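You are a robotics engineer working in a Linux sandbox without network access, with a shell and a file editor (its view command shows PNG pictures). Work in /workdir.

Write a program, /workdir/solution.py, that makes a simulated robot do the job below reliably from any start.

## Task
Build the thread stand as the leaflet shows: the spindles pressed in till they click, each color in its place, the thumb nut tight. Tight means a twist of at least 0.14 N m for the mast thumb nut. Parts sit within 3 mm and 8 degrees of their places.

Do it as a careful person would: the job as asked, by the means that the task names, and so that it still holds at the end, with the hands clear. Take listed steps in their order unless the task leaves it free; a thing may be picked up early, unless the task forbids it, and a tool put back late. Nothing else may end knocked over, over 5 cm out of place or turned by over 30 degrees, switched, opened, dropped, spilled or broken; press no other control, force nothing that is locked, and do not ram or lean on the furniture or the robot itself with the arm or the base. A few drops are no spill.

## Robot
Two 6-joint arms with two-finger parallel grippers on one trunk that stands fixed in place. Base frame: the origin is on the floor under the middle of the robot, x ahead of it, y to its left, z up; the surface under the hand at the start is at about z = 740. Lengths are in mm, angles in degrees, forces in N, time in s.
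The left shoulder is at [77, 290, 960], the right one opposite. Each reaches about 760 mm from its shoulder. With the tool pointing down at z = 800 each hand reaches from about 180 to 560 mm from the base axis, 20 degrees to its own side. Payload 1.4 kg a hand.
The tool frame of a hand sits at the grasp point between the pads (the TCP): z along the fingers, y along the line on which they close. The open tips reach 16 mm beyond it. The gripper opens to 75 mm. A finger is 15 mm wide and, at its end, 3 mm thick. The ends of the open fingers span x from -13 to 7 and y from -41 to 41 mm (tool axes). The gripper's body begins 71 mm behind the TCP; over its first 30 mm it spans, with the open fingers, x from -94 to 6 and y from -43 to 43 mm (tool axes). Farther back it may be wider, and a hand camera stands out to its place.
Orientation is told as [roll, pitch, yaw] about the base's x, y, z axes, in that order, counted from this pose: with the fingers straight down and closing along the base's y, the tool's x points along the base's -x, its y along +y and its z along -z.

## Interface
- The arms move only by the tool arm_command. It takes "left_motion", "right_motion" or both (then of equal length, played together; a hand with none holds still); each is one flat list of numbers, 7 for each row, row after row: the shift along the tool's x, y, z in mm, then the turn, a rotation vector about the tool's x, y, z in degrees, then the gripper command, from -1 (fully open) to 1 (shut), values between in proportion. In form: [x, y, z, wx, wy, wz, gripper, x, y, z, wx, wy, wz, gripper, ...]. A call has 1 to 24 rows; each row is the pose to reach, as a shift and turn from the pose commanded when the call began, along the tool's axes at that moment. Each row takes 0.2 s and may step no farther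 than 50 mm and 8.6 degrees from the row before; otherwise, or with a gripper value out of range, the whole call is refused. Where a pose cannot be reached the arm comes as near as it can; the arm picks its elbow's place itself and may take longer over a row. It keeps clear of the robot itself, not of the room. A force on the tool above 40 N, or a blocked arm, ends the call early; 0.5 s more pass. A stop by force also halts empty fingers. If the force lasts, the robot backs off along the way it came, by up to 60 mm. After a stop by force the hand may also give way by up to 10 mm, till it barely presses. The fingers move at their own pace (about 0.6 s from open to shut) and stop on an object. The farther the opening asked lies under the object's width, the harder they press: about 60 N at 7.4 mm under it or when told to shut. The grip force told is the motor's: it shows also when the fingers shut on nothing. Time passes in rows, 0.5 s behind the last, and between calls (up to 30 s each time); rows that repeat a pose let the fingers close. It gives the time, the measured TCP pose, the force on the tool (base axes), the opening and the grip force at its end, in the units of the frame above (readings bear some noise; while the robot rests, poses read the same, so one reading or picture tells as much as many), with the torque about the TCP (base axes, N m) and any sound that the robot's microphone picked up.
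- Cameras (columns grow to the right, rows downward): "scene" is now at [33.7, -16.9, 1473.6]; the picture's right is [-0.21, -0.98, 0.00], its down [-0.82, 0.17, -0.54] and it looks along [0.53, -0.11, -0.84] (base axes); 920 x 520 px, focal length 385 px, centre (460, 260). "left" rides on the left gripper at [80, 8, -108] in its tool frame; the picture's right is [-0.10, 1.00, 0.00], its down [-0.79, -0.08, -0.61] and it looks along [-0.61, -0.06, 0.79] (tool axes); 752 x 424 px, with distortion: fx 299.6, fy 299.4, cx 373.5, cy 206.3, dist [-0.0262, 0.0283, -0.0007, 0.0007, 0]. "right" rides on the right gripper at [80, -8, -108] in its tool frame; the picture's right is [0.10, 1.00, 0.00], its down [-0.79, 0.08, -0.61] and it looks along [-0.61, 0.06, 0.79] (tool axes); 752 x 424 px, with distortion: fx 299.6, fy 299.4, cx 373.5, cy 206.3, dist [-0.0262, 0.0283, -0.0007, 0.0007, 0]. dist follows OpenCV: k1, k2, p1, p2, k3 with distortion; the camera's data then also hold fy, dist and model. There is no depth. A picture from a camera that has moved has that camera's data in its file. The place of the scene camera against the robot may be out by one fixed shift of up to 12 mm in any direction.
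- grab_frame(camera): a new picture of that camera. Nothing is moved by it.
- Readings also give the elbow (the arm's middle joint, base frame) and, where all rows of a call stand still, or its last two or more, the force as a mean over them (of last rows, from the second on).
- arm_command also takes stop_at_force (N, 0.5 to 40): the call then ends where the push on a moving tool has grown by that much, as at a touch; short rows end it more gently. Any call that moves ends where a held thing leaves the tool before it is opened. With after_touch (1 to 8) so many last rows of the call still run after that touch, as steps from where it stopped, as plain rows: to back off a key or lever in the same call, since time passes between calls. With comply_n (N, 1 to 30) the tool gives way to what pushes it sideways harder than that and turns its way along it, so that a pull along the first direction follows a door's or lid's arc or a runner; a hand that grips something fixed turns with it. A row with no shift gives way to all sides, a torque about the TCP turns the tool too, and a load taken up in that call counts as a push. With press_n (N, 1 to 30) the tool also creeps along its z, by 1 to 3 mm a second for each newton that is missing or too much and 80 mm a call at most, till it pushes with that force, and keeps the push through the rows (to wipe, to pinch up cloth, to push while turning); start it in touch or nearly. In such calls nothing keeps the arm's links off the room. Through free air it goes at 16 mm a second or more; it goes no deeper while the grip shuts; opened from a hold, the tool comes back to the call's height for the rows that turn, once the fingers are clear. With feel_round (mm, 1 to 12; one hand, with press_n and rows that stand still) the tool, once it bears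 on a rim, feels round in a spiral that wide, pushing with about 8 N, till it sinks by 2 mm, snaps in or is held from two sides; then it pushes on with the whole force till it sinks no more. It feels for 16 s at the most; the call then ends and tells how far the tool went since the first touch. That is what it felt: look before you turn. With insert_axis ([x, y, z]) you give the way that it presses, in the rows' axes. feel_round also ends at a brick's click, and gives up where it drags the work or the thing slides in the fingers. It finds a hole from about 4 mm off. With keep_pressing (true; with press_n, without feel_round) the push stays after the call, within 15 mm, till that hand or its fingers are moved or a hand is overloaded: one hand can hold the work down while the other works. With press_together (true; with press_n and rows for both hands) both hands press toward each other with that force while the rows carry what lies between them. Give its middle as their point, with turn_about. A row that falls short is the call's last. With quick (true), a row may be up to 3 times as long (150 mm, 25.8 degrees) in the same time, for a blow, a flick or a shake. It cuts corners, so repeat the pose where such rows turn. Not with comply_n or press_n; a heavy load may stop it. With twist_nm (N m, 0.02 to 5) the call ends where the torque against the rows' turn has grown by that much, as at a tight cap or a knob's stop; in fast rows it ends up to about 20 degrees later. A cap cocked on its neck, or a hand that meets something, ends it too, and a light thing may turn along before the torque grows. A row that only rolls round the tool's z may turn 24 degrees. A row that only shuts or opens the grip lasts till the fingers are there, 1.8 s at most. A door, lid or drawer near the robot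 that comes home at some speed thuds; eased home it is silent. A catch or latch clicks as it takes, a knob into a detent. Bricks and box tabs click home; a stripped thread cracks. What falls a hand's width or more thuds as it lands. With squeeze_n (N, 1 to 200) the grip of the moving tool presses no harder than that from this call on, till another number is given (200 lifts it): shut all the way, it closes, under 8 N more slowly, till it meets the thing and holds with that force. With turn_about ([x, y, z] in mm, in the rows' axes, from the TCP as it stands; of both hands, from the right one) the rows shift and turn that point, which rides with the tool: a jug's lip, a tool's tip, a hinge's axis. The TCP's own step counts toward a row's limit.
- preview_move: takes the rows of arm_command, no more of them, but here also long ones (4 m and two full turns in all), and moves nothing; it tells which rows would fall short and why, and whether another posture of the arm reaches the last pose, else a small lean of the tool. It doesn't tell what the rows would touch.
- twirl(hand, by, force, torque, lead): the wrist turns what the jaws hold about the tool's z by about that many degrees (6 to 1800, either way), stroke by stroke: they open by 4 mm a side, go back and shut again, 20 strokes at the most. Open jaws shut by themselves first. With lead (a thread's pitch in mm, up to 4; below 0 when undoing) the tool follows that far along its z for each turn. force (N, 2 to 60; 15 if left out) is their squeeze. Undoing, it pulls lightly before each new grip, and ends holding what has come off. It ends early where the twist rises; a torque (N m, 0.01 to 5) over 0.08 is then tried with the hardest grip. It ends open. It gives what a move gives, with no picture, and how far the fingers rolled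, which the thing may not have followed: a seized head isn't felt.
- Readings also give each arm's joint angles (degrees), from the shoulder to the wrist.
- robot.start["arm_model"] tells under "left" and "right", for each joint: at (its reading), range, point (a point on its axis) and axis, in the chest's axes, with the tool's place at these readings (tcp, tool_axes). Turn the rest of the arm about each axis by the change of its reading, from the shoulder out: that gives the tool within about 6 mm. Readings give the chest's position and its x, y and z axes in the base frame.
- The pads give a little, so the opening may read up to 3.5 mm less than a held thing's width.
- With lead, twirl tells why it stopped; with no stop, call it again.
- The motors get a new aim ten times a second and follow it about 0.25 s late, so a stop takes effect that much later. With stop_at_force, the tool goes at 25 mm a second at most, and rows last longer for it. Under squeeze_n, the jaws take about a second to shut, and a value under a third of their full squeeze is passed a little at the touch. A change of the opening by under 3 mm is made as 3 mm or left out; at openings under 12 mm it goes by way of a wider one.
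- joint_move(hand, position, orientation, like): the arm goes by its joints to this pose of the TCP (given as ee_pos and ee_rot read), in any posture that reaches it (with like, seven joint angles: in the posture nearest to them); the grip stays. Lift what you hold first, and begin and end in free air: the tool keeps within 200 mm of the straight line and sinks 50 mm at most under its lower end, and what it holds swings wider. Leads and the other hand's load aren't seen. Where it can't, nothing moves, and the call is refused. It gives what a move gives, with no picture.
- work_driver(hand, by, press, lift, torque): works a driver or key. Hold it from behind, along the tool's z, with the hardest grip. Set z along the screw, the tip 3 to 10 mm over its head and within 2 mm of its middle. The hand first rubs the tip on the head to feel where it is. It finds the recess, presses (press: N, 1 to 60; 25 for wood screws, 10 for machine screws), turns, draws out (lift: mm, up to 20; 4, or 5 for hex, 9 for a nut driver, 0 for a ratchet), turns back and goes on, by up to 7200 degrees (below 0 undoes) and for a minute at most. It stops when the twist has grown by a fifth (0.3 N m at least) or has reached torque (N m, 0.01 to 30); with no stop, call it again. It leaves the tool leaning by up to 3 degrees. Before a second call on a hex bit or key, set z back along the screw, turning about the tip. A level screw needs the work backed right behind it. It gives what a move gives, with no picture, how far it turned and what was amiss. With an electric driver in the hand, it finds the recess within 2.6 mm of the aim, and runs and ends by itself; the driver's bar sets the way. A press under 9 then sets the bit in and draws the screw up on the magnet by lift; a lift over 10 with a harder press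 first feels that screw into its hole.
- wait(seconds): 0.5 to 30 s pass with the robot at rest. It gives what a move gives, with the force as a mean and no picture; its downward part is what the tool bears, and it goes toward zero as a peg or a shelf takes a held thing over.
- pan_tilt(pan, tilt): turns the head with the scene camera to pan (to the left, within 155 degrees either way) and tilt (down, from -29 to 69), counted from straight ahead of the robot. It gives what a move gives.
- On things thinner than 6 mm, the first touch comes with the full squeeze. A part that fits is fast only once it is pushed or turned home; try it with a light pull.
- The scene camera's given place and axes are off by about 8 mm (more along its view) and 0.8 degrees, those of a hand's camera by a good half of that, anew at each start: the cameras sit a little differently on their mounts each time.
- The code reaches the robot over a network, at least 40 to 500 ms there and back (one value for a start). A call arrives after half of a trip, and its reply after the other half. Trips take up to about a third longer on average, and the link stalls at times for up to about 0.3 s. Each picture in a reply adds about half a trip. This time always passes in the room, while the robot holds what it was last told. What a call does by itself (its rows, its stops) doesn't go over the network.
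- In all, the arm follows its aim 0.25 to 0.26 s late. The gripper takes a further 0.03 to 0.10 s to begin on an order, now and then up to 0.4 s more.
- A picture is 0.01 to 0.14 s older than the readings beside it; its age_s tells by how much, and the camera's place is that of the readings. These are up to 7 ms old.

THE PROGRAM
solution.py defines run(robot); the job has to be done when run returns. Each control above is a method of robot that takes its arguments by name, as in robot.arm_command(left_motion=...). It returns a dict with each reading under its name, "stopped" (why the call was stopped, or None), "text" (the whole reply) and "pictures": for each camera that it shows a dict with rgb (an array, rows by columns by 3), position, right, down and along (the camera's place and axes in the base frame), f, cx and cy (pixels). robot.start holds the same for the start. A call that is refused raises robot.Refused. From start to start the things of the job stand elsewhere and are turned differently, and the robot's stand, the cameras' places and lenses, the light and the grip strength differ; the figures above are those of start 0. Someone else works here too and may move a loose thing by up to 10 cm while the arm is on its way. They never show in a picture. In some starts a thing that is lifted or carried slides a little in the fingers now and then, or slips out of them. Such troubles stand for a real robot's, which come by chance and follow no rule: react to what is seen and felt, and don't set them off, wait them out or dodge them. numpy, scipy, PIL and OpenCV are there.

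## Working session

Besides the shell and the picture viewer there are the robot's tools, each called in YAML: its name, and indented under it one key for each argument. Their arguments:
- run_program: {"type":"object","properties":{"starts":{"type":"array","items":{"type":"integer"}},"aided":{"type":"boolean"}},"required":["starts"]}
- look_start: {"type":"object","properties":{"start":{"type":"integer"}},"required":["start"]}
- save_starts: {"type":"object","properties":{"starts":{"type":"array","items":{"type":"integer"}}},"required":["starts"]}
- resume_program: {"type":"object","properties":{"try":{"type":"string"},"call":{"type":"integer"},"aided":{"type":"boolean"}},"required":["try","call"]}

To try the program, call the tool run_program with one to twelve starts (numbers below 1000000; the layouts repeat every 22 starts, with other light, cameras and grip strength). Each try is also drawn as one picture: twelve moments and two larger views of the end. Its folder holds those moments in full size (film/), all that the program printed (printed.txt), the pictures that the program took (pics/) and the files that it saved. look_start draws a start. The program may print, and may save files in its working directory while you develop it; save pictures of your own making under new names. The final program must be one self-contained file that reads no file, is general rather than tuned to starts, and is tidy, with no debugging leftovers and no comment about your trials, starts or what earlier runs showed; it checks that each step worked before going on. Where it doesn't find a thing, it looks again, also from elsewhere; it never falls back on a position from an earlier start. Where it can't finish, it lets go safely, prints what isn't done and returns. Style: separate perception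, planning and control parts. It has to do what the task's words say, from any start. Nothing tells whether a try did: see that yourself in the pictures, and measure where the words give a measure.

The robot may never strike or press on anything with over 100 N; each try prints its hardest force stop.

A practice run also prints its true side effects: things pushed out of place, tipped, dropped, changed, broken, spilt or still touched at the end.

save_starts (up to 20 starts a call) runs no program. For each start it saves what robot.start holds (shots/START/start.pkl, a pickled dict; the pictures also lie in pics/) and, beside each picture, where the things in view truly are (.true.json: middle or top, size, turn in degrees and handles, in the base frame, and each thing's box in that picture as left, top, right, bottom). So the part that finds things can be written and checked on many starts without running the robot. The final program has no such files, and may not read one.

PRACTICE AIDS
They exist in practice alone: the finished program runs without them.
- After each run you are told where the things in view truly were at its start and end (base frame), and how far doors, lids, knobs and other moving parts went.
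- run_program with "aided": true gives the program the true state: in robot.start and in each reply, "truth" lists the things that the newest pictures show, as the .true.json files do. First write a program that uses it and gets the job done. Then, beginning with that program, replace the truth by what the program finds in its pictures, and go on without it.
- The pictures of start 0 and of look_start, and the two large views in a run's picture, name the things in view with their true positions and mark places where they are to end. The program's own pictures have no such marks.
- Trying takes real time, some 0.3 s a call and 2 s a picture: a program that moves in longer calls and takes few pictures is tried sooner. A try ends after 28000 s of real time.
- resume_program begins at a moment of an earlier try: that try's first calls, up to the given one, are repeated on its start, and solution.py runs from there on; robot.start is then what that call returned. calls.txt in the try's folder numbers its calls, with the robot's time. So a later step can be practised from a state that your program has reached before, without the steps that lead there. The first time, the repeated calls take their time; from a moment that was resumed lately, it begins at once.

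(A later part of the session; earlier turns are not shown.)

```bash
cd /workdir; cat src/a_geometry.py src/b_kinematics.py src/c_shapes.py src/c_things.py
```

```text
import numpy as np
from scipy.spatial.transform import Rotation

# ======================================================================== geometry
# Poses are 4x4 matrices, or arrays of them. Lengths are in mm, angles in degrees.

X, Y, Z = np.eye(3)
DOWN = np.diag([-1.0, 1.0, -1.0])


def turn(vector):
    vector = np.radians(vector)
    return Rotation.from_rotvec(vector.reshape(-1, 3)).as_matrix().reshape(*vector.shape, 3)


def turn_about(axis, angle):
    return turn(np.asarray(angle, float)[..., None] * axis)


def turn_of(R):
    return np.degrees(Rotation.from_matrix(R.reshape(-1, 3, 3)).as_rotvec()).reshape(R.shape[:-1])


def pose(R=np.eye(3), p=(0, 0, 0)):
    p = np.asarray(p, float)
    T = np.zeros((*np.broadcast_shapes(R.shape[:-2], p.shape[:-1]), 4, 4))
    T[..., :3, :3], T[..., :3, 3], T[..., 3, 3] = R, p, 1
    return T


def at(*p):
    return pose(p=p)


def axes_of(T):
    return T[..., :3, :3]


def place_of(T):
    return T[..., :3, 3]


def axis_of(T):
    return T[..., :3, 2]


def inverse(T):
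    R = np.swapaxes(axes_of(T), -1, -2)
    return pose(R, -(R @ T[..., :3, 3:])[..., 0])


def apply(T, points):
    """One pose applied to any array of points, or many poses to one point or one list of points."""
    points = np.asarray(points, float)
    origin = place_of(T)[..., None, :] if T.ndim > 2 and points.ndim > 1 else place_of(T)
    return points @ np.swapaxes(axes_of(T), -1, -2) + origin


def shifted(T, by):
    return pose(axes_of(T), place_of(T) + by)


def pivoted(T, R, pivot):
    return pose(R, pivot - R @ pivot) @ T


def nudged(T, twist):
    """T shifted by twist[:3] and turned about its own origin by twist[3:], in the outer axes."""
    return pose(turn(twist[..., 3:]) @ axes_of(T), place_of(T) + twist[..., :3])


def moved(T, twist, pivot):
    """T turned about the pivot by twist[3:] and shifted by twist[:3]."""
    return shifted(pivoted(T, turn(twist[..., 3:]), pivot), twist[..., :3])


def difference(T, start):
    """The twist that nudges start into T."""
    rotation = turn_of(axes_of(T) @ np.swapaxes(axes_of(start), -1, -2))
    return np.concatenate([place_of(T) - place_of(start), rotation], -1)


def twist_about(pivot, T, start):
    """The twist about the pivot that moves start into T."""
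    return difference(T @ inverse(start) @ at(*pivot), at(*pivot))


def norm(v):
    return np.linalg.norm(v, axis=-1)


def unit(v):
    v = np.asarray(v, float)
    return v / np.maximum(norm(v)[..., None], 1e-9)


def heading(angle):
    angle = np.radians(angle)
    return np.stack([np.cos(angle), np.sin(angle), 0 * angle], -1)


def bearing(v):
    return np.degrees(np.arctan2(v[..., 1], v[..., 0]))


def wrapped(angle):
    return (angle + 180) % 360 - 180


def angle_between(a, b):
    return np.degrees(np.arccos(np.clip((unit(a) * unit(b)).sum(-1), -1, 1)))


def swing(a, b):
    """The shortest rotation that takes direction a to direction b."""
    axis = np.cross(a, b)
    if norm(axis) < 1e-9:
        axis = np.cross(a, X if abs(unit(a)[0]) < 0.9 else Y)
    return turn(unit(axis) * angle_between(a, b))


def grid(*ranges):
    """All combinations of the values, as one flat array for each range."""
    return [values.ravel() for values in np.meshgrid(*ranges, indexing="ij")]


def steps(reach, step):
    """Values a step apart that cover -reach to reach, 0 among them."""
    count = int(round(reach / step))
    return step * np.arange(-count, count + 1.0)


def eased(length):
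    """Shares of a way that start and end gently and never step by more than 1 / length."""
    count = int(length * np.pi / 2) + 2
    return (1 - np.cos(np.pi * np.arange(1, count + 1) / count)) / 2


def tool_pose(p, azimuth=0.0, tilt=0.0, roll=0.0):
    """The tool at p, its fingers tilted from straight down toward azimuth, then rolled about them."""
    return pose(turn_about(Z, azimuth) @ turn_about(-Y, tilt) @ DOWN @ turn_about(Z, roll), p)
import numpy as np
from a_geometry import *

# ======================================================================== kinematics


class Chain:
    """The joints of one arm in the robot's base frame. side is 1 for the left arm, -1 for the right."""

    LIMITS = np.array([(-148, 173), (-88, 118), (2, 175), (-88, 88), (2, 178), (-118, 118)], float)
    HOME = np.array([0, 0, 90, 90, 90, 0], float)
    UPPER_ARM, FOREARM, WRIST = 264.0, np.hypot(245, 60), 74.0
    STRAIGHT = np.degrees(np.arctan2(60, 245))
    WRIST_IN_TOOL = np.array([-44, 0, -166.3])

    def __init__(self, side):
        self.side = side
        self.points = np.array([(60, 0, 920), (80, 0, 960), (80, 0, 1224), (325, 0, 1284),
                                (325, 0, 1210), (325, 0, 1210)]) + 300 * side * Y
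        self.axes = np.array([-side * Z, Y, Y, Y, side * X, side * Z])
        self.tool = pose(DOWN, (281, 300 * side, 1043.7))

    def forward(self, q):
        """The tool's pose, and a point on each joint's axis with that axis."""
        T = pose(p=np.zeros((*q.shape[:-1], 3)))
        points, axes = [], []
        for j, (point, axis) in enumerate(zip(self.points, self.axes)):
            points.append(apply(T, point))
            axes.append(axes_of(T) @ axis)
            R = turn_about(axis, q[..., j] - self.HOME[j])
            T = T @ pose(R, point - R @ point)
        return T @ self.tool, np.stack(points, -2), np.stack(axes, -2)

    def solve(self, T):
        """The joint angles for these tool poses; out of reach, the elbow's angle falls below its range."""
        wrist = apply(T, self.WRIST_IN_TOOL) - self.points[1] + 20 * X
        azimuth = bearing(wrist)
        M = turn_about(Z, -azimuth) @ axes_of(T) @ DOWN
        lean = np.degrees(np.arcsin(np.clip(-M[..., 1, 2], -1, 1)))
        pitch = np.arctan2(M[..., 0, 2], M[..., 2, 2])
        roll = np.degrees(np.arctan2(M[..., 1, 0], M[..., 1, 1]))
        out = norm(wrist[..., :2]) - 20 + self.WRIST * np.sin(pitch)
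        up = wrist[..., 2] + self.WRIST * np.cos(pitch)
        a, b, span = self.UPPER_ARM, self.FOREARM, np.hypot(out, up)
        bend = np.arccos(np.clip((span ** 2 - a * a - b * b) / (2 * a * b), -1, 1))
        shoulder = 90 - np.degrees(np.arctan2(up, out) + np.arctan2(b * np.sin(bend), a + b * np.cos(bend)))
        elbow = np.degrees(bend) + self.STRAIGHT
        hand = wrapped(np.degrees(pitch) + 180 - shoulder - elbow)
        elbow = np.where(span > a + b, a + b - span, elbow)
        return np.stack([-self.side * azimuth, shoulder, elbow, hand, 90 + self.side * lean, self.side * roll], -1)

    def nearest(self, T):
        """The postures within the joints' limits that come nearest to these tool poses."""
        q = self.solve(T).clip(*self.LIMITS.T)
        q[..., 2] = np.maximum(q[..., 2], self.STRAIGHT + 0.5)
        return q

    def slack(self, q):
        """How many degrees the postures keep from the joints' limits and from a straight elbow."""
        room = np.minimum(q - self.LIMITS[:, 0], self.LIMITS[:, 1] - q).min(-1)
        return np.minimum(room, (q[..., 2] - self.STRAIGHT) / 3)
from functools import cached_property, lru_cache
import numpy as np
from scipy.spatial import ConvexHull
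from a_geometry import *

# ======================================================================== shapes


class Shape:
    """A rigid thing: the edges that show in pictures and the convex solids that fill it."""

    def __init__(self):
        self.lines, self.rims, self.flanks, self.solids, self.corners = [], [], [], [], []

    def hull(self, points):
        points = np.asarray(points, float)
        planes = ConvexHull(points).equations
        self.solids.append(planes[np.unique(planes.round(3), axis=0, return_index=True)[1]])
        self.corners.append(points)
        return self

    def block(self, xs, ys, zs, frame=np.eye(4)):
        return self.hull(apply(frame, np.transpose(grid(xs, ys, zs))))

    def rod(self, a, b, radius):
        frame = pose(swing(Z, np.subtract(b, a)), a)
        return self.hull(apply(frame, [radius * heading(angle) + z * Z for z in (0, norm(np.subtract(b, a)))
                                       for angle in range(0, 360, 45)]))

    def outline(self, points, closed=True):
        points = np.asarray(points, float)
        self.lines += list(zip(points, np.roll(points, -1, 0)))[:None if closed else -1]
        return self

    def rectangle(self, xs, ys, z):
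        return self.outline([(xs[i], ys[j], z) for i, j in ((0, 0), (0, 1), (1, 1), (1, 0))])

    def box(self, xs, ys, zs, foot=True):
        for z in zs[0 if foot else 1:]:
            self.rectangle(xs, ys, z)
        for x, y in zip(*grid(xs, ys)):
            self.outline([(x, y, z) for z in zs], closed=False)
        return self.block(xs, ys, zs)

    def rim(self, radius, z, centre=(0, 0)):
        self.rims.append((np.array([*centre, z], float), radius))
        return self

    def frustum(self, low, high, centre=(0, 0), rims=(True, True)):
        """A round solid about z between two (radius, z) sections."""
        for section, shows in zip((low, high), rims):
            if shows:
                self.rim(*section, centre)
        self.flanks.append((np.array([*centre, 0.0]), low, high))
        return self.hull([r * heading(a) + (*centre, z) for r, z in (low, high) for a in range(0, 360, 24)])

    def edges(self, eye, spacing):
        """Points on the edges and on the outline as seen from eye, and their directions."""
        lines = list(self.lines)
        for centre, (r0, z0), (r1, z1) in self.flanks:
            sight = eye - centre
            reach = (r0 + (r1 - r0) * (sight[2] - z0) / (z1 - z0)) / max(norm(sight[:2]), 1e-6)
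            if abs(reach) < 1:
                for out in heading(bearing(sight) + np.degrees(np.arccos(reach)) * np.array([-1, 1])):
                    lines.append((centre + r0 * out + z0 * Z, centre + r1 * out + z1 * Z))
        points, directions = [np.zeros((0, 3))], [np.zeros((0, 3))]
        for a, b in lines:
            length = norm(b - a)
            count = int(np.clip(length / spacing, 1, 24 + length / 8))
            points.append(a + np.outer((np.arange(count) + 1) / (count + 1), b - a))
            directions.append(np.tile((b - a) / length, (count, 1)))
        for centre, radius in self.rims:
            angles = np.linspace(0, 360, int(np.clip(6.3 * radius / spacing, 10, 60)), endpoint=False)
            points.append(centre + radius * heading(angles))
            directions.append(heading(angles + 90))
        return np.concatenate(points), np.concatenate(directions)

    def hides(self, eye, points, margin=-0.5):
        """Which of the points lie behind a solid, grown by margin, as seen from eye."""
        hidden = np.zeros(len(points), bool)
        if not self.solids or not (norm(np.cross(unit(points - eye), self.middle - eye)) < self.radius + 1).any():
            return hidden
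        for planes in self.solids:
            outside = planes[:, :3] @ eye + planes[:, 3] - margin
            rate = (points - eye) @ planes[:, :3].T
            reach = -outside / np.where(np.abs(rate) < 1e-9, 1e-9, rate)
            enter = np.where(rate < 0, reach, 0).max(1)
            hidden |= enter < np.where(rate >= 0, reach, 1).min(1).clip(max=1)
        return hidden

    @cached_property
    def samples(self):
        """The solids' corners, and points between them on the surface."""
        between_corners = []
        for corners in self.corners:
            for face in ConvexHull(corners).simplices:
                for a, b in zip(corners[face], corners[np.roll(face, 1)]):
                    between_corners.append(np.linspace(a, b, min(int(norm(b - a) / 9) + 2, 60)))
        points = np.concatenate(between_corners)
        return np.concatenate([*self.corners, points[np.unique((points / 11).round(), axis=0, return_index=True)[1]]])

    @cached_property
    def bounds(self):
        return self.samples.min(0), self.samples.max(0)

    @cached_property
    def middle(self):
        return np.mean(self.bounds, 0)

    @cached_property
    def radius(self):
        return norm(self.samples - self.middle).max()

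    def distance(self, points):
        """About how far the points lie outside, never too much."""
        columns = points.reshape(-1, 3).T
        outside = [(planes[:, :3] @ columns + planes[:, 3:]).max(0) for planes in self.solids]
        return np.min(outside, 0).reshape(points.shape[:-1])

    def gaps(self, poses, other, where, enough=25.0):
        """The room between this shape at each of the poses and the other shape, up to enough."""
        relative = inverse(where) @ poses
        gaps = np.full(len(poses), enough)
        near = np.flatnonzero(other.distance(apply(relative, self.middle)) < self.radius + enough)
        for a, b, T in ((self, other, relative[near]), (other, self, inverse(relative[near]))):
            within = b.distance(apply(T, a.middle)) < a.radius + enough
            samples = np.c_[a.samples, np.ones(len(a.samples))].T.astype(np.float32)
            x, y, z = (T[within, i].astype(np.float32) @ samples for i in range(3))
            low, high = np.float32(b.bounds[0] - enough), np.float32(b.bounds[1] + enough)
            close = (x > low[0]) & (x < high[0]) & (y > low[1]) & (y < high[1]) & (z > low[2]) & (z < high[2])
            np.minimum.at(gaps, near[within][close.nonzero()[0]], b.distance(np.c_[x[close], y[close], z[close]]))
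        return gaps
from functools import lru_cache
import numpy as np
from a_geometry import *
from c_shapes import *

# ======================================================================== the gripper and the kit

FULL_OPENING = 75.0
FOREARM_RADIUS = 55.0
FOREARM = Shape().rod((0, 0, -40), (0, 0, 290), FOREARM_RADIUS)


def camera_mount(side):
    along, right = unit([-0.6093, -0.06 * side, 0.7906]), unit([-0.0977 * side, 0.9952, 0])
    down = unit(np.cross(along, right))
    return pose(np.c_[np.cross(down, along), down, along], (81.2, 7.3 * side, -107.9))


def finger_outline(opening):
    """The edges of the fingers that the hand's camera sees clearly, in the tool's frame."""
    corners = np.array([(8.4, 22.3, -48), (7.3, 7.8, -10.7), (7.6, 2.85, 15.8), (7.6, 0, 15.8), (-6, 0, 14.8),
                        (-43.6, 1.8, -30)]) + opening / 2 * Y
    return Shape().outline(corners, closed=False).outline(corners * (1, -1, 1), closed=False)


@lru_cache(None)
def gripper_shape(opening):
    """The fingers and the gripper's body, in the tool's frame."""
    sections = [((-6, 7.5), 3, 15.7), ((-27.5, 7.5), 8, -10.5), ((-64, 8.5), 25, -54)]
    shape = Shape()
    for side in (-1, 1):
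        for pair in zip(sections, sections[1:]):
            shape.hull([(x, side * (opening / 2 + y), z) for xs, thick, z in pair for x in xs for y in (0, thick)])
    shape.block((-94, 9), (-opening / 2 - 26, opening / 2 + 26), (-75, -54))
    return shape.block((-94, 9), (-46, 46), (-100, -66))


@lru_cache(None)
def hand_shape(side, opening):
    """All that moves with the tool and may hit things, with some room to spare round the camera and the wrist."""
    shape, mount = Shape(), camera_mount(side)
    for corners in gripper_shape(opening).corners:
        shape.hull(corners)
    shape.block((-12, 12), (-12, 12), (-26, -1), mount).rod((-20, 0, -135), apply(mount, -14 * Z), 8)
    return shape.rod((-44, 0, -100), (-44, 0, -140), 40).rod((-44, 0, -135), (-44, 0, -200), 88)


# The world's frame lies on the parts board, under the middle of the base as it is laid out;
# x points away from the robot. The base's own frame starts out the same.
TABLE = -11.0
BOARD_X, BOARD_Y = (-76.3, 183.0), (-359.7, 359.7)
RACK_SEATS = [at(-31.5, y, 16.0) for y in (168.0, 210.0, 252.0)]
MAST_ON_BEARERS = pose(turn_about(X, 90), (133.5, 290.5, 14.0))
BAR_ON_BEARERS = at(153.0, -200.0, 8.0)

SPINDLE_SEATS = [at(-25.5, y, 18.0) for y in (75.0, 0.0, -75.0)]
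BOBBIN_SEAT, PIN_TOP = at(38.5, -80.0, 22.0), 39.5
MAST_SEAT, SOCKET_TOP = at(38.5, 0.0, 10.0), 40.0
SPINDLE_FOOT, SPINDLE_TOP, COLLAR, FLANGE = -14.0, 74.0, 4.0, 4.0
MAST_SHOULDER, TENON_TOP, STUD_TOP, BAR_THICKNESS = 191.0, 198.0, 211.0, 8.0


def base_shape():
    shape = Shape().box((-56.5, 18.2), (-109.8, 109.8), (2.7, 18)).box((18.2, 56), (-109.8, 109.8), (2.7, 9.7))
    for seat in SPINDLE_SEATS:
        shape.rim(4.25, 18, seat[:2, 3])
    shape.box((25.6, 51.4), (-12.9, 12.9), (9.7, SOCKET_TOP)).rectangle((32.1, 44.9), (-6.4, 6.4), SOCKET_TOP)
    pin = BOBBIN_SEAT[:2, 3]
    return shape.frustum((7.8, 9.7), (7.8, 22), pin).frustum((2.65, 22), (2.65, PIN_TOP), pin)


def bar_shape():
    shape = Shape().box((-9, 9), (-88, 88), (0, BAR_THICKNESS)).rectangle((-4.35, 4.35), (-4.35, 4.35), BAR_THICKNESS)
    for root, eye in ((75, 75), (-12, 0), (-75, -75)):
        shape.rod((-9, root, 4), (-59, eye, 4), 1.3).rod((-64, eye, 2.8), (-64, eye, 5.2), 6.2)
        shape.rim(6, 4.5, (-64, eye)).rim(4, 4.5, (-64, eye))
    return shape


BASE = base_shape()
BOARD = Shape().box(BOARD_X, BOARD_Y, (TABLE, -0.2), foot=False).box((-43.4, -19.4), (150.2, 270.1), (0, 15.8))
BOARD_PLAN = Shape().block(BOARD_X, BOARD_Y, (-999, 999))
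RACK = Shape().block((-43.4, -19.4), (150.2, 270.1), (0, 15.8))
BEARERS = Shape()
for bearer_xs, bearer_y in (((118, 149), 245), ((118, 149), 135), ((125, 168), -155), ((125, 168), -245)):
    BEARERS.block(bearer_xs, (bearer_y - 3.5, bearer_y + 3.5), (0, 8))
TABLE_TOP = Shape().block((-900, 900), (-1200, 1200), (TABLE - 100, TABLE))
BEYOND_TABLE = Shape().block((-500, 600), (630, 900), (TABLE, 220)).block((-500, 600), (720, 900), (TABLE, 370))
TRUNK = Shape().block((-200, 60), (-50, 50), (700, 1400)).block((-200, 176), (-420, 420), (860, 893))  # in the robot's frame


def support_level(point):
    on_board = BOARD_X[0] < point[0] < BOARD_X[1] and BOARD_Y[0] < point[1] < BOARD_Y[1]
    return 0.0 if on_board else TABLE


class Grip:
    """A way to hold a part: the point on it that lies depth beyond the TCP, and the tool's angles in the part's frame.

    With a twist, the part turns till it lies flat on the pads. A makeshift grip only serves to move it to a handier place.
    """

    def __init__(self, point, width, depth, tilt, lean=0.0, azimuth=0.0, twist=0.0, cost=0.0, makeshift=False):
        R = turn_about(Z, azimuth) @ turn_about(X, lean) @ turn_about(-Y, tilt) @ DOWN
        self.holding = pose(R, point) @ at(0, 0, -depth)
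        self.closing = pose(turn_about(Z, twist)) @ self.holding
        self.width, self.cost, self.makeshift = width, cost, makeshift


def over_tips(height, depth, tilt):
    """The point on a part's axis at which a grip keeps the fingertips at this height."""
    return Z * (height + (15.7 - depth) * abs(np.cos(np.radians(tilt))) + 7.5 * abs(np.sin(np.radians(tilt))))


def tilt_cost(tilt, best=35):
    return ((tilt - best) / 25) ** 2 if 0 <= tilt <= 70 else 4.0


class Kind:
    """A sort of part.

    play is the room that the open fingers leave it on each side; wobble, the degrees by which it may lie askew on the
    pads; slack, the mm and degrees by which it may be off when seated. rests maps the tilts at which it may be set down
    to the tilts at which it then lies. shades bounds the logarithm of its brightness over that of the table.
    symmetry counts the turns about its axis that leave it the same.
    """

    def __init__(self, name, shape, grips, squeeze, play, wobble, slack, rests, shades=(-3, 3), symmetry=36):
        self.name, self.shape, self.grips, self.squeeze, self.play = name, shape, grips, squeeze, play
        self.wobble, self.slack, self.rests, self.shades = wobble, slack, rests, shades
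        self.sound = np.array([not grip.makeshift for grip in grips])
        self.round = symmetry > 4
        self.turns = pose(turn_about(Z, np.arange(symmetry) * 360 / symmetry))

    def like(self, goal, T):
        """Of the poses in which such a part looks as it does at goal, the one nearest to T."""
        if self.round:
            return pose(swing(axis_of(T), axis_of(goal)) @ axes_of(T), place_of(goal))
        goals = goal @ self.turns
        return goals[norm(difference(goals, T)[:, 3:]).argmin()]

    def resting(self, point, tilt, azimuth):
        """The pose of such a part on a level support at point."""
        R = turn_about(Z, azimuth) @ turn_about(Y, tilt)
        lowest = (self.shape.samples @ R.T)[:, 2].min()
        return pose(R, np.array(point, float) - (R @ self.shape.middle) * (1, 1, 0) - lowest * Z)

    def usual_rests(self):
        """The poses in which such a part mostly lies, round the origin."""
        tilt = min(self.rests)
        return [self.resting(np.zeros(3), tilt, azimuth) for azimuth in range(0, 1 if self.round and not tilt else 360, 6)]


# The logarithms of red over green and of green over blue.
TINTS = {"red": (1.0, 0.05), "yellow": (0.18, 1.0), "blue": (-0.35, -0.5), "purple": (0.35, -0.6), None: (0.0, 0.02)}
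COLOURS = ("red", "yellow", "blue")
LOW_TILTS, ALL_TILTS = range(0, 66, 5), range(-170, 181, 10)
STEEP_TILTS = [tilt for tilt in ALL_TILTS if tilt not in LOW_TILTS]

BOBBIN = Kind(
    "bobbin",
    Shape().frustum((10.25, 0), (10.25, 1)).frustum((9.8, 1), (9.8, 10.6), rims=(False, False))
    .frustum((10.25, 10.6), (10.25, 11.6)).rim(3.1, 0).rim(3.1, 11.6),
    [Grip(over_tips(1, 11, tilt), 20.5, 11, tilt, cost=tilt_cost(tilt, 25)) for tilt in LOW_TILTS]
    + [Grip(5.8 * Z, 20.5, 9, tilt, cost=4) for tilt in ALL_TILTS],
    squeeze=20, play=7, wobble=2, slack=(0.3, 0.5), rests={0: 0, 25: 0, 90: 90})
NUT = Kind(
    "thumb nut",
    Shape().frustum((7, 0), (7, 5)).frustum((14.4, 5), (14.4, 14), rims=(True, False))
    .frustum((14.4, 14), (13.6, 15), rims=(False, True)).rim(3.9, 15).rim(3.9, 0),
    [Grip(over_tips(2, 10, tilt), 28, 10, tilt, cost=tilt_cost(tilt)) for tilt in LOW_TILTS]
    + [Grip(10 * Z, 28, depth, tilt, cost=4, makeshift=True) for tilt in ALL_TILTS for depth in (6, 12.5)],
    squeeze=25, play=7, wobble=2, slack=((0.3, 0.3, 3), 1), rests={0: 0, 20: 0, 90: 90}, shades=(-4, -0.65))
HOLDER = Kind(
    "cone holder",
    Shape().frustum((21, 0), (21, FLANGE)).frustum((11.25, FLANGE), (9.85, 26.3), rims=(True, False))
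    .frustum((9.85, 26.3), (8.5, 28.6), rims=(False, True)).rim(5.1, 28.6).rim(5.1, 0),
    [Grip(over_tips(height, depth, tilt), 21, depth, tilt, cost=tilt_cost(tilt) + cost)
     for tilt in LOW_TILTS for height, depth, cost in ((7, 6, 0), (13, 10, 2))]
    + [Grip(19 * Z, 21, 8, tilt, cost=3, makeshift=True) for tilt in ALL_TILTS]
    + [Grip(height * Z, 21, depth, tilt, lean, cost=(abs(lean) / 25) ** 2 + depth / 2, makeshift=True)
       for tilt in range(20, 90, 3) for lean in (-45, -35, -20, 0, 20, 35, 45) for height, depth in ((21, 9), (23, 13))],
    squeeze=20, play=6, wobble=1.5, slack=(0.4, 0.5), rests={0: 0, 28: 0, 115: 115}, shades=(-0.15, 3))
CONE = Kind(
    "cone",
    Shape().frustum((22.1, 4.3), (16.6, 54), rims=(True, False)).frustum((16.6, 54), (15, 57), rims=(False, True))
    .frustum((9.7, 57), (9.7, 62)).rim(7.3, 62).frustum((14.5, 0), (14.5, 4.3), rims=(True, False)).rim(12, 0),
    [Grip(height * Z, 45 - 0.22 * height, 4, tilt, cost=tilt_cost(tilt)) for tilt in [*LOW_TILTS, *STEEP_TILTS]
     for height in (30, 40)],
    squeeze=25, play=8, wobble=2.5, slack=(1, 2), rests={0: 0, 96.3: 96.3})
SPINDLE = Kind(
    "spindle",
    Shape().frustum((4, -12.7), (4, 0)).frustum((8, 0), (8, COLLAR)).frustum((4, COLLAR), (4, 72), rims=(True, False))
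    .frustum((4, 72), (2.2, SPINDLE_TOP), rims=(False, True)),
    [Grip(height * Z, 8, 4, tilt, cost=tilt_cost(tilt) + cost) for tilt in range(15, 66, 5)
     for height, cost in ((38, 0), (52, 0.5))]
    + [Grip(30 * Z, 8, 12.5, tilt, cost=4, makeshift=True) for tilt in ALL_TILTS],
    squeeze=60, play=8, wobble=0.7, slack=(0, 0), rests={93: 93})
MAST = Kind(
    "mast",
    Shape().box((-6, 6), (-6, 6), (1, MAST_SHOULDER)).box((-4, 4), (-4, 4), (MAST_SHOULDER, TENON_TOP))
    .frustum((2.9, TENON_TOP), (2.9, STUD_TOP)),
    [Grip(height * Z, 12, depth, tilt, twist=twist,
          cost=((tilt - 60) / 40) ** 2 + (twist / 25) ** 2 + abs(height - 95) / 40 + (depth - 5) / 8)
     for tilt in range(50, 131, 10) for height in (75, 95, 112, 130) for depth in (5, 10)
     for twist in (-36, -30, -24, -12, 0, 12, 24, 30, 36)],
    squeeze=60, play=9, wobble=0.5, slack=(0.2, (0.6, 0.6, 1.5)), rests={90: 90}, symmetry=4)
BAR = Kind(
    "guide bar",
    bar_shape(),
    [Grip((-24, -8.4, 4), 2.5, depth, tilt, lean, azimuth=-13.5, cost=tilt_cost(tilt, 40) + (lean / 30) ** 2 + cost)
     for tilt in LOW_TILTS for lean in steps(40, 10) for depth, cost in ((8, 0), (13, 3))],
    squeeze=50, play=8, wobble=3, slack=(0.3, (0.7, 0.7, 2.5)), rests={0: 0}, shades=(-0.15, 3), symmetry=1)

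THREAD_START = 5.5  # how far above its seat the nut takes on the thread

# How far above its seat a part first meets what it goes into or onto.
ENTRY = {BOBBIN: PIN_TOP - BOBBIN_SEAT[2, 3], MAST: SOCKET_TOP - MAST_SEAT[2, 3], SPINDLE: -SPINDLE_FOOT,
         HOLDER: SPINDLE_TOP - COLLAR, CONE: SPINDLE_TOP - COLLAR - FLANGE, BAR: STUD_TOP - MAST_SHOULDER,
         NUT: STUD_TOP - MAST_SHOULDER - BAR_THICKNESS}

FINISHED_STAND = [(MAST.shape, MAST_SEAT), (BAR.shape, MAST_SEAT @ at(0, 0, MAST_SHOULDER)),
                  *((kind.shape, seat @ at(0, 0, z)) for seat in SPINDLE_SEATS for kind, z in ((SPINDLE, 0), (CONE, COLLAR + FLANGE)))]
```

```bash
cd /workdir; cat src/d_fitting.py src/e_calibration.py src/f_world.py
```

```text
import copy
import cv2
import numpy as np
from scipy.linalg import block_diag
from a_geometry import *

# ======================================================================== perception: pictures and shape fitting


class View:
    """A picture, the pose of its camera and how that may be off, and what is known to stand in front of the things."""

    def __init__(self, picture):
        self.rgb = picture["rgb"].astype(np.float32)
        self.light = cv2.GaussianBlur(self.rgb ** 2 / 160, (0, 0), 0.7)
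        self.focal = np.array([picture["f"], picture.get("fy", picture["f"])])
        self.centre = np.array([picture["cx"], picture["cy"]]) - 0.5
        self.distortion = picture.get("dist", np.zeros(5))
        axes = np.c_[picture["right"], picture["down"], picture["along"]]
        self.camera = pose(turn(turn_of(axes)), picture["position"])
        self.blocked = np.zeros(self.rgb.shape[:2], np.uint8)
        self.occluders, self.freedoms, self.ignored, self._edge_maps = [], [], [], []

    def at(self, camera):
        view = copy.copy(self)
        view.camera = camera
        return view

    @property
    def eye(self):
        return self.camera[:3, 3]

    def _distorted(self, xy):
        k1, k2, p1, p2, k3 = self.distortion
        x, y = xy[..., 0], xy[..., 1]
        r2 = np.minimum(x * x + y * y, 4)
        gain = 1 + r2 * (k1 + r2 * (k2 + r2 * k3))
        return np.stack([x * gain + 2 * p1 * x * y + p2 * (r2 + 2 * x * x),
                         y * gain + 2 * p2 * x * y + p1 * (r2 + 2 * y * y)], -1)

    def local(self, points):
        return (np.asarray(points, float) - self.eye) @ self.camera[:3, :3]

    def project(self, points):
        p = self.local(points)
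        return self.centre + self.focal * self._distorted((p[..., :2] / np.maximum(p[..., 2:], 1)).clip(-20, 20))

    def ray(self, pixels):
        seen = (np.asarray(pixels, float) - self.centre) / self.focal
        xy = seen
        for _ in range(6):
            xy = xy + seen - self._distorted(xy)
        return unit(np.concatenate([xy, np.ones_like(xy[..., :1])], -1)) @ self.camera[:3, :3].T

    def on_level(self, pixels, z):
        ray = self.ray(pixels)
        return self.eye + ray * ((z - self.eye[2]) / np.minimum(ray[..., 2:], -1e-3))

    def scale(self, point):
        """Pixels per mm at this point."""
        return self.focal[0] / max(self.local(point)[2], 20)

    def silhouette(self, shape, T, grow=0):
        mask = np.zeros_like(self.blocked)
        for corners in shape.corners:
            points = apply(T, corners)
            if (self.local(points)[:, 2] > 10).all():
                cv2.fillConvexPoly(mask, cv2.convexHull(np.rint(self.project(points)).astype(np.int32)), 1)
        return cv2.dilate(mask, np.ones((2 * grow + 1,) * 2, np.uint8))

    def is_free(self, pixels):
        height, width = self.blocked.shape
        u, v = np.rint(pixels).astype(int).T
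        inside = (u > 2) & (v > 2) & (u < width - 3) & (v < height - 3)
        return inside & (self.blocked[v.clip(0, height - 1), u.clip(0, width - 1)] == 0)

    def colours(self, pixels):
        pixels = np.asarray(pixels, np.float32)
        grid = pixels.reshape(len(pixels), -1, 2)
        values = cv2.remap(self.light, grid, None, cv2.INTER_LINEAR, borderMode=cv2.BORDER_REPLICATE)
        return values.reshape(*pixels.shape[:-1], 3)

    def edge_maps(self):
        """For eight directions, how clear an edge runs across that direction near each pixel (0 to 1)."""
        if not self._edge_maps:
            image = np.log(cv2.GaussianBlur(self.rgb, (0, 0), 1.0) + 40)
            du, dv = (cv2.Sobel(image, cv2.CV_32F, i, 1 - i, scale=1 / 8) for i in (1, 0))
            uu, uv, vv = (du * du).sum(2), (du * dv).sum(2), (dv * dv).sum(2)
            for angle in np.arange(8) * np.pi / 8:
                c, s = np.float32(np.cos(angle)), np.float32(np.sin(angle))
                across = c * c * uu + 2 * c * s * uv + s * s * vv
                clear = np.maximum(4 * across - 3 * (uu + vv), 0) / (uu + vv + 0.05 ** 2)
                self._edge_maps.append(cv2.GaussianBlur(clear, (0, 0), 1.0))
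        return self._edge_maps


def visible_edges(view, shape, T, others=(), gap=3.0):
    """Edge points of the shape at T that show in the view: their places, pixels and pixel normals."""
    eye = apply(inverse(T), view.eye)
    points, directions = shape.edges(eye, gap / view.scale(T[:3, 3]))
    world = apply(T, points)
    pixels = view.project(world)
    keep = view.is_free(pixels) & (view.local(world)[:, 2] > 20)
    keep[keep] = ~shape.hides(eye, points[keep])
    for other, where in [*others, *view.occluders]:
        to_other = inverse(where)
        keep[keep] = ~other.hides(apply(to_other, view.eye), apply(to_other, world[keep]), margin=0.3)
    along = unit(view.project(world[keep] + 0.1 * directions[keep] @ T[:3, :3].T) - pixels[keep])
    return world[keep], pixels[keep], along[:, ::-1] * (-1, 1)


def edge_candidates(view, pixels, normals, reach, count=4):
    """The clearest edges along each normal: their offsets in pixels and their clearness (0 to 1)."""
    offsets = np.arange(-reach - 1, reach + 1.1, 0.5)
    line = pixels[:, None] + offsets[None, :, None] * normals[:, None]
    aside = normals[:, None, ::-1] * (-1.2, 1.2)
    left, middle, right = (view.colours(line + k * aside) for k in (-1, 0, 1))
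    profile = (left + middle + right) / 3
    slope = np.linalg.norm(profile[:, 2:] - profile[:, :-2], axis=2)
    sideways = np.linalg.norm(right - left, axis=2)[:, 1:-1] / 2.4
    contrast = np.maximum(slope - sideways, 0) / (profile[:, 1:-1].mean(2) + 15)
    before, here, after = slope[:, :-2], slope[:, 1:-1], slope[:, 2:]
    clear = (contrast ** 2 / (contrast ** 2 + 0.09 ** 2))[:, 1:-1] * ((here > before) & (here >= after))
    exact = offsets[2:-2] + 0.25 * ((after - before) / np.maximum(2 * here - before - after, 1e-6)).clip(-1, 1)
    best = np.argsort(-clear, axis=1)[:, :count]
    return np.take_along_axis(exact, best, 1), np.take_along_axis(clear, best, 1)


def pixel_rates(view, points, normals, pivot):
    """How far the points move along their normals, in pixels, for each part of a twist about the pivot."""
    p = view.local(points)
    n = normals * view.focal / p[:, 2:]
    rate = np.c_[n, -(n * p[:, :2]).sum(1) / p[:, 2]] @ view.camera[:3, :3].T
    return np.c_[rate, np.radians(np.cross(points - pivot, rate))]


def best_shift(view, pixels, normals, reach):
    """The shift of the picture points that lays them best on edges, and the mean clearness there."""
    shifts = steps(reach, 1 + reach // 24).astype(int)
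    bins = np.rint(np.arctan2(normals[:, 1], normals[:, 0]) * 8 / np.pi).astype(int) % 8
    height, width = view.blocked.shape
    u, v = np.rint(pixels).astype(int).T
    u, v = (u[:, None, None] + shifts).clip(0, width - 1), (v[:, None, None] + shifts[:, None]).clip(0, height - 1)
    score = sum((edges[v[bins == i], u[bins == i]] * (view.blocked[v[bins == i], u[bins == i]] == 0)).sum(0)
                for i, edges in enumerate(view.edge_maps())) / len(pixels)
    row, column = np.unravel_index(score.argmax(), score.shape)
    return shifts[[column, row]], float(score.max())


def scatter(shift, angle, axes=np.eye(3)):
    """The covariance of a twist with these spreads (numbers, or triples along the axes)."""
    return block_diag(*(axes * np.square(spread) @ axes.T for spread in (shift, angle)))


class Freedom:
    """A way in which things may be off: by a twist about the pivot with this covariance."""

    def __init__(self, pivot, covariance):
        variances, directions = np.linalg.eigh(covariance)
        self.pivot, self.covariance, self.basis = pivot, covariance, directions * np.sqrt(variances.clip(0))


class Body:
    """A shape at a pose from which it may be off by its freedoms."""

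    def __init__(self, shape, T, *freedoms):
        self.shape, self.T, self.freedoms = shape, T, freedoms


def displaced(T, freedoms, twists):
    for freedom in freedoms:
        T = moved(T, twists.get(freedom, np.zeros(6)), freedom.pivot)
    return T


class Outline:
    """The edges of a body that show in a view, and how fast they move with each of the freedoms."""

    SWELL = 0.45  # by how many pixels light and shade make things look stouter or slimmer

    def __init__(self, view, body, twists, freedoms, others, gap):
        self.view, self.body = view, body
        self.seen = view.at(displaced(view.camera, view.freedoms, twists))
        T = displaced(body.T, body.freedoms, twists)
        points, self.pixels, self.normals = visible_edges(self.seen, body.shape, T, others, gap)
        self.rates = np.zeros((len(points), 6 * len(freedoms)))
        for i, freedom in enumerate(freedoms):
            sign = (freedom in body.freedoms) - (freedom in view.freedoms)
            if sign:
                pivot = freedom.pivot + twists.get(freedom, np.zeros(6))[:3]
                self.rates[:, 6 * i:6 * i + 6] = sign * pixel_rates(self.seen, points, self.normals, pivot) @ freedom.basis

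    @property
    def swell(self):
        outward = ((self.pixels - self.pixels.mean(0)) * self.normals).sum(1)
        return self.SWELL * np.tanh(outward / 2)


def outlines(views, bodies, twists, freedoms, others, gap):
    placed = [(body.shape, displaced(body.T, body.freedoms, twists)) for body in bodies]
    every = [Outline(view, body, twists, freedoms, [*others, *placed[:i], *placed[i + 1:]], gap)
             for view in views for i, body in enumerate(bodies) if body not in view.ignored]
    return [outline for outline in every if len(outline.pixels)]


def search(view, bodies, twists, freedom, reach, others=(), gap=3.0):
    """Slides the bodies' edges over the picture by one freedom. Gives the best match's score and twists."""
    seen = outlines([view], bodies, twists, [freedom], others, gap)
    if sum(len(outline.pixels) for outline in seen) < 8:
        return 0.0, twists
    pixels, normals, rates = (np.concatenate([getattr(outline, name) for outline in seen])
                              for name in ("pixels", "normals", "rates"))
    shift, score = best_shift(view, pixels, normals, int(reach))
    values = np.linalg.solve(rates.T @ rates + np.eye(6), rates.T @ normals @ shift)
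    return score, {**twists, freedom: twists.get(freedom, 0) + freedom.basis @ values}


def best_of(scored, count):
    return [entry[1:] if len(entry) > 2 else entry[1] for entry in sorted(scored, key=lambda entry: -entry[0])[:count]]


class Fit:
    """The twists of the views' and the bodies' freedoms at which the bodies' edges lie on those in the pictures."""

    def __init__(self, views, bodies, twists, others=(), blurs=(4, 2, 1, 0.6), gap=3.0, only=None):
        self.freedoms = only or list(dict.fromkeys(freedom for each in (*views, *bodies) for freedom in each.freedoms))
        basis = block_diag(*(freedom.basis for freedom in self.freedoms))
        self.values = np.linalg.pinv(basis, 1e-6) @ np.concatenate([twists.get(each, np.zeros(6)) for each in self.freedoms])
        self.twists, self.information = twists, np.eye(len(basis))
        for blur in blurs:
            self.outlines = outlines(views, bodies, self.twists, self.freedoms, others, gap)
            if self.outlines:
                self._improve(blur)
                self.twists = {**twists, **dict(zip(self.freedoms, (basis @ self.values).reshape(-1, 6)))}

    def _improve(self, blur):
        candidates = [edge_candidates(each.view, each.pixels, each.normals, int(2.5 * blur + 1.5)) for each in self.outlines]
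        offsets, clear = map(np.concatenate, zip(*candidates))
        rates = np.c_[np.concatenate([outline.rates for outline in self.outlines]),
                      block_diag(*(outline.swell[:, None] for outline in self.outlines))]
        counts = np.array([len(outline.pixels) for outline in self.outlines])
        weights = np.repeat(1 / (1 + counts / 50), counts) / blur ** 2
        values = np.r_[self.values, np.zeros(len(counts))]
        change = 0 * values
        for _ in range(5):
            miss = offsets - (rates @ change)[:, None]
            likely = clear * np.exp(-0.5 * (miss / blur) ** 2)
            share = likely / (likely.sum(1, keepdims=True) + 0.15)
            weighted = rates.T * share.sum(1) * weights
            self.information = weighted @ rates + np.eye(len(values))
            wanted = (share * offsets).sum(1) / (share.sum(1) + 1e-9)
            change = np.linalg.solve(self.information, weighted @ wanted - values)
        self.values = (values + change)[:len(self.values)]
        found = (clear * np.exp(-0.5 * (miss / 0.8) ** 2)).max(1)
        for outline, matches in zip(self.outlines, np.split(found, counts.cumsum())):
            outline.matches = matches

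    def pose(self, body):
        return displaced(body.T, body.freedoms, self.twists)

    def covariance(self, freedom):
        block = slice(6 * self.freedoms.index(freedom), 6 * self.freedoms.index(freedom) + 6)
        return freedom.basis @ np.linalg.inv(self.information)[block, block] @ freedom.basis.T

    def matches(self, body=None, view=None):
        """For each edge point that should show, how well it does (0 to 1)."""
        return np.concatenate([[], *(outline.matches for outline in self.outlines
                                     if body in (None, outline.body) and view in (None, outline.view))])

    def support(self, body=None, view=None):
        """The share of the edges that show where they should; a few points alone count for little."""
        matches = self.matches(body, view)
        return matches.sum() / (len(matches) + 8)

    @property
    def merit(self):
        return self.support() - 0.003 * self.values @ self.values
import numpy as np
from a_geometry import *
from b_kinematics import *
from c_things import *
from d_fitting import *

# ======================================================================== perception: where a hand truly is


class Calibration:
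    """Turns an arm's readings into its true pose in the world's frame.

    A Kalman filter over the arm's errors. Its last six states hold what is left over near the latest posture.
    """

    LOCAL_SPAN = 30.0

    def __init__(self, chain, robot_base, q):
        self.chain, self.robot_base = chain, robot_base
        self.posture, self.anchor, self.play = q, q, np.zeros(6)
        count = self.features(q).shape[-1]
        self.mean, self.covariance = np.zeros(count), np.eye(count)

    def follow(self, q):
        """Keeps track of the side of its backlash that each joint lies on."""
        self.play = np.clip(self.play + (q - self.posture) / 0.2, -1, 1)
        self.posture = q

    def features(self, q):
        """For each error of the arm, the twist that one standard deviation of it gives the tool."""
        T, points, axes = self.chain.forward(q)
        p = place_of(T)[..., None, :]
        same = np.broadcast_to(np.eye(3), axes_of(T).shape)

        def shifts(directions):
            return np.concatenate([directions, 0 * directions], -1)

        def turns(about, through):
            return np.concatenate([np.radians(np.cross(about, p - through)), about], -1)

        joints = turns(axes, points)
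        waves = [size * joints * wave(np.radians(rate * q))[..., None]
                 for rate, size in ((2, 0.6), (4, 0.2)) for wave in (np.sin, np.cos)]
        stretch = [3.0 * shifts(same) * (p - (450, 0, 880))[..., i, None] / 100 for i in range(3)]
        rows = [2.5 * joints, 15.0 * shifts(same), turns(same, points[..., :1, :]), *waves, *stretch,
                2.0 * shifts(np.swapaxes(axes_of(T), -1, -2)), 0.07 * joints * self.play[:, None],
                0.9 * shifts(same), 0.15 * turns(same, p)]
        rows = np.concatenate(rows, -2).reshape(*q.shape[:-1], -1, 2, 3) @ axes_of(self.robot_base).T
        return np.swapaxes(rows.reshape(*q.shape[:-1], -1, 6), -1, -2)

    def _kept(self, q):
        """For each state, how much of it still holds at this posture."""
        kept = np.ones((*q.shape[:-1], len(self.mean)))
        kept[..., -6:] = np.exp(-norm(q - self.anchor) / self.LOCAL_SPAN)[..., None]
        return kept

    def error(self, q):
        return (self.features(q) @ (self.mean * self._kept(q))[..., None])[..., 0]

    def true_pose(self, reading):
        return nudged(self.robot_base @ reading, self.error(self.chain.nearest(reading)))

    def reading_for(self, T, rounds=3):
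        """The reading at which the tool truly is at T."""
        to_robot = inverse(self.robot_base)
        reading = to_robot @ nudged(T, -self.error(self.posture))
        for _ in range(rounds):
            reading = to_robot @ nudged(T, -self.error(self.chain.nearest(reading)))
        return reading

    def spread(self):
        """Moves the filter on to the present posture, and gives the covariance of the tool's twist there."""
        kept = self._kept(self.posture) * np.r_[np.ones(len(self.mean) - 6), np.full(6, 0.97)]
        self.mean = self.mean * kept
        self.covariance = self.covariance * np.outer(kept, kept) + np.diag(1 - kept ** 2)
        self.anchor = self.posture
        features = self.features(self.posture)
        return features @ self.covariance @ features.T

    def learn(self, twist, covariance):
        """Takes in a twist of the tool that was fitted with spread() as its prior, and the covariance left."""
        features = self.features(self.posture)
        prior = features @ self.covariance @ features.T
        gain = self.covariance @ features.T @ np.linalg.inv(prior)
        self.mean = self.mean + gain @ twist
        self.covariance = self.covariance - gain @ (prior - covariance) @ gain.T


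def find_camera_mount(view, side, opening):
    """Where the camera sits on the gripper, from the fingers in its picture; None if they don't show well."""
    view.camera = camera_mount(side)
    freedom = Freedom(np.zeros(3), scatter(5, 0.4))
    fingers = Body(finger_outline(opening), np.eye(4), freedom)
    starts = [search(view, [fingers], {freedom: np.r_[axis_of(view.camera) * depth, 0, 0, 0]}, freedom, 30)
              for depth in steps(15, 3)]
    fit = Fit([view], [fingers], best_of(starts, 1)[0])
    return inverse(fit.pose(fingers)) @ view.camera if fit.support() > 0.55 else None


def anchor(view, bodies, others):
    """Fits the view's camera, which may be far off, to the bodies."""
    freedom, sight = view.freedoms[0], axis_of(view.camera)
    shift, angle = np.sqrt(np.diag(freedom.covariance).reshape(2, 3).mean(1))
    starts, blurs = [{}], (4, 3, 2, 1)
    if shift > 2 or angle > 0.5:
        twists = [np.r_[sight * depth + np.radians(roll) * np.cross(sight, freedom.pivot - view.eye), sight * roll]
                  for depth, roll in zip(*grid(steps(2 * shift, 8), steps(2 * angle, 2.5)))]
        reach = min(5 * shift + 12 * angle, 70)
        starts += best_of([search(view, bodies, {freedom: twist}, freedom, reach, others, 7) for twist in twists], 3)
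        blurs = (6, *blurs)
    return max((Fit([view], bodies, start, others, blurs, 4.0) for start in starts), key=lambda fit: fit.merit)
import numpy as np
from a_geometry import *
from c_things import *
from d_fitting import *

# ======================================================================== what is known of the room


class Mishap(Exception):
    """Something didn't go as planned."""


class Part:
    """One part of the kit. T is its pose, None while it is lost; doubt says within how many mm that is known.

    A part lies level if its height and tilt follow from its support. It has a place once it sits on the stand.
    Grips that have failed on it are shunned.
    """

    def __init__(self, kind, T=None, doubt=12.0, colour=None):
        self.kind, self.shape, self.T, self.doubt, self.colour = kind, kind.shape, T, doubt, colour
        self.name = f"{colour} {kind.name}" if colour else kind.name
        self.level, self.place, self.shunned = True, None, []

    @property
    def middle(self):
        return apply(self.T, self.shape.middle)


class Place:
    """Where a part belongs: at an offset from the part that carries it, or from the base."""

    def __init__(self, offset, host=None):
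        self.offset, self.host = offset, host


class World:
    def __init__(self):
        self.base, self.base_covariance = np.eye(4), scatter((0.3, 0.3, 0), (0, 0, 0.1))
        self.parts, self.seated, self.arms, self.clutter, self.fixtures = [], [], [], [], []
        self.head = None

    def base_was_touched(self):
        self.base_covariance = self.base_covariance + scatter((1.5, 1.5, 0), (0, 0, 0.7))

    def move_base(self, T):
        for part in self.seated:
            part.T = T @ inverse(self.base) @ part.T
        self.base, self.base_covariance = T, scatter((3, 3, 0), (0, 0, 1.5))

    def level_at(self, point):
        """The height of what a loose part would rest on here."""
        x, y, _ = apply(inverse(self.base), point)
        on_base = abs(x) < 56 and abs(y) < 110
        return self.base[2, 3] + (18.0 if x < 18 else 9.7) if on_base else support_level(point)

    def seat(self, part, place):
        part.T, part.place, part.doubt = self.pose_of(place), place, 1.0
        self.seated.append(part)

    def pose_of(self, place):
        return (place.host.T if place.host else self.base) @ place.offset

    def placed(self, *without):
        return [part for part in self.parts if part.T is not None and part not in without]

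    def occluders(self, *without):
        return [(part.shape, part.T) for part in self.placed(*without)]

    def grippers(self, *without):
        return [(gripper_shape(round(arm.opening)), arm.tool) for arm in self.arms if arm not in without]

    def supports(self):
        return [(TABLE_TOP, np.eye(4)), (BOARD, np.eye(4)), (BEARERS, np.eye(4))]

    def obstacles(self, *without):
        """Shapes, their poses, and how much extra room to leave them."""
        return ([(BASE, self.base, 0.0)] + [(*thing, 0.0) for thing in self.clutter + self.fixtures]
                + [(part.shape, part.T, part.doubt) for part in self.placed(*without)]
                + [(*body, 12.0) for arm in self.arms if arm not in without for body in arm.bodies])
```

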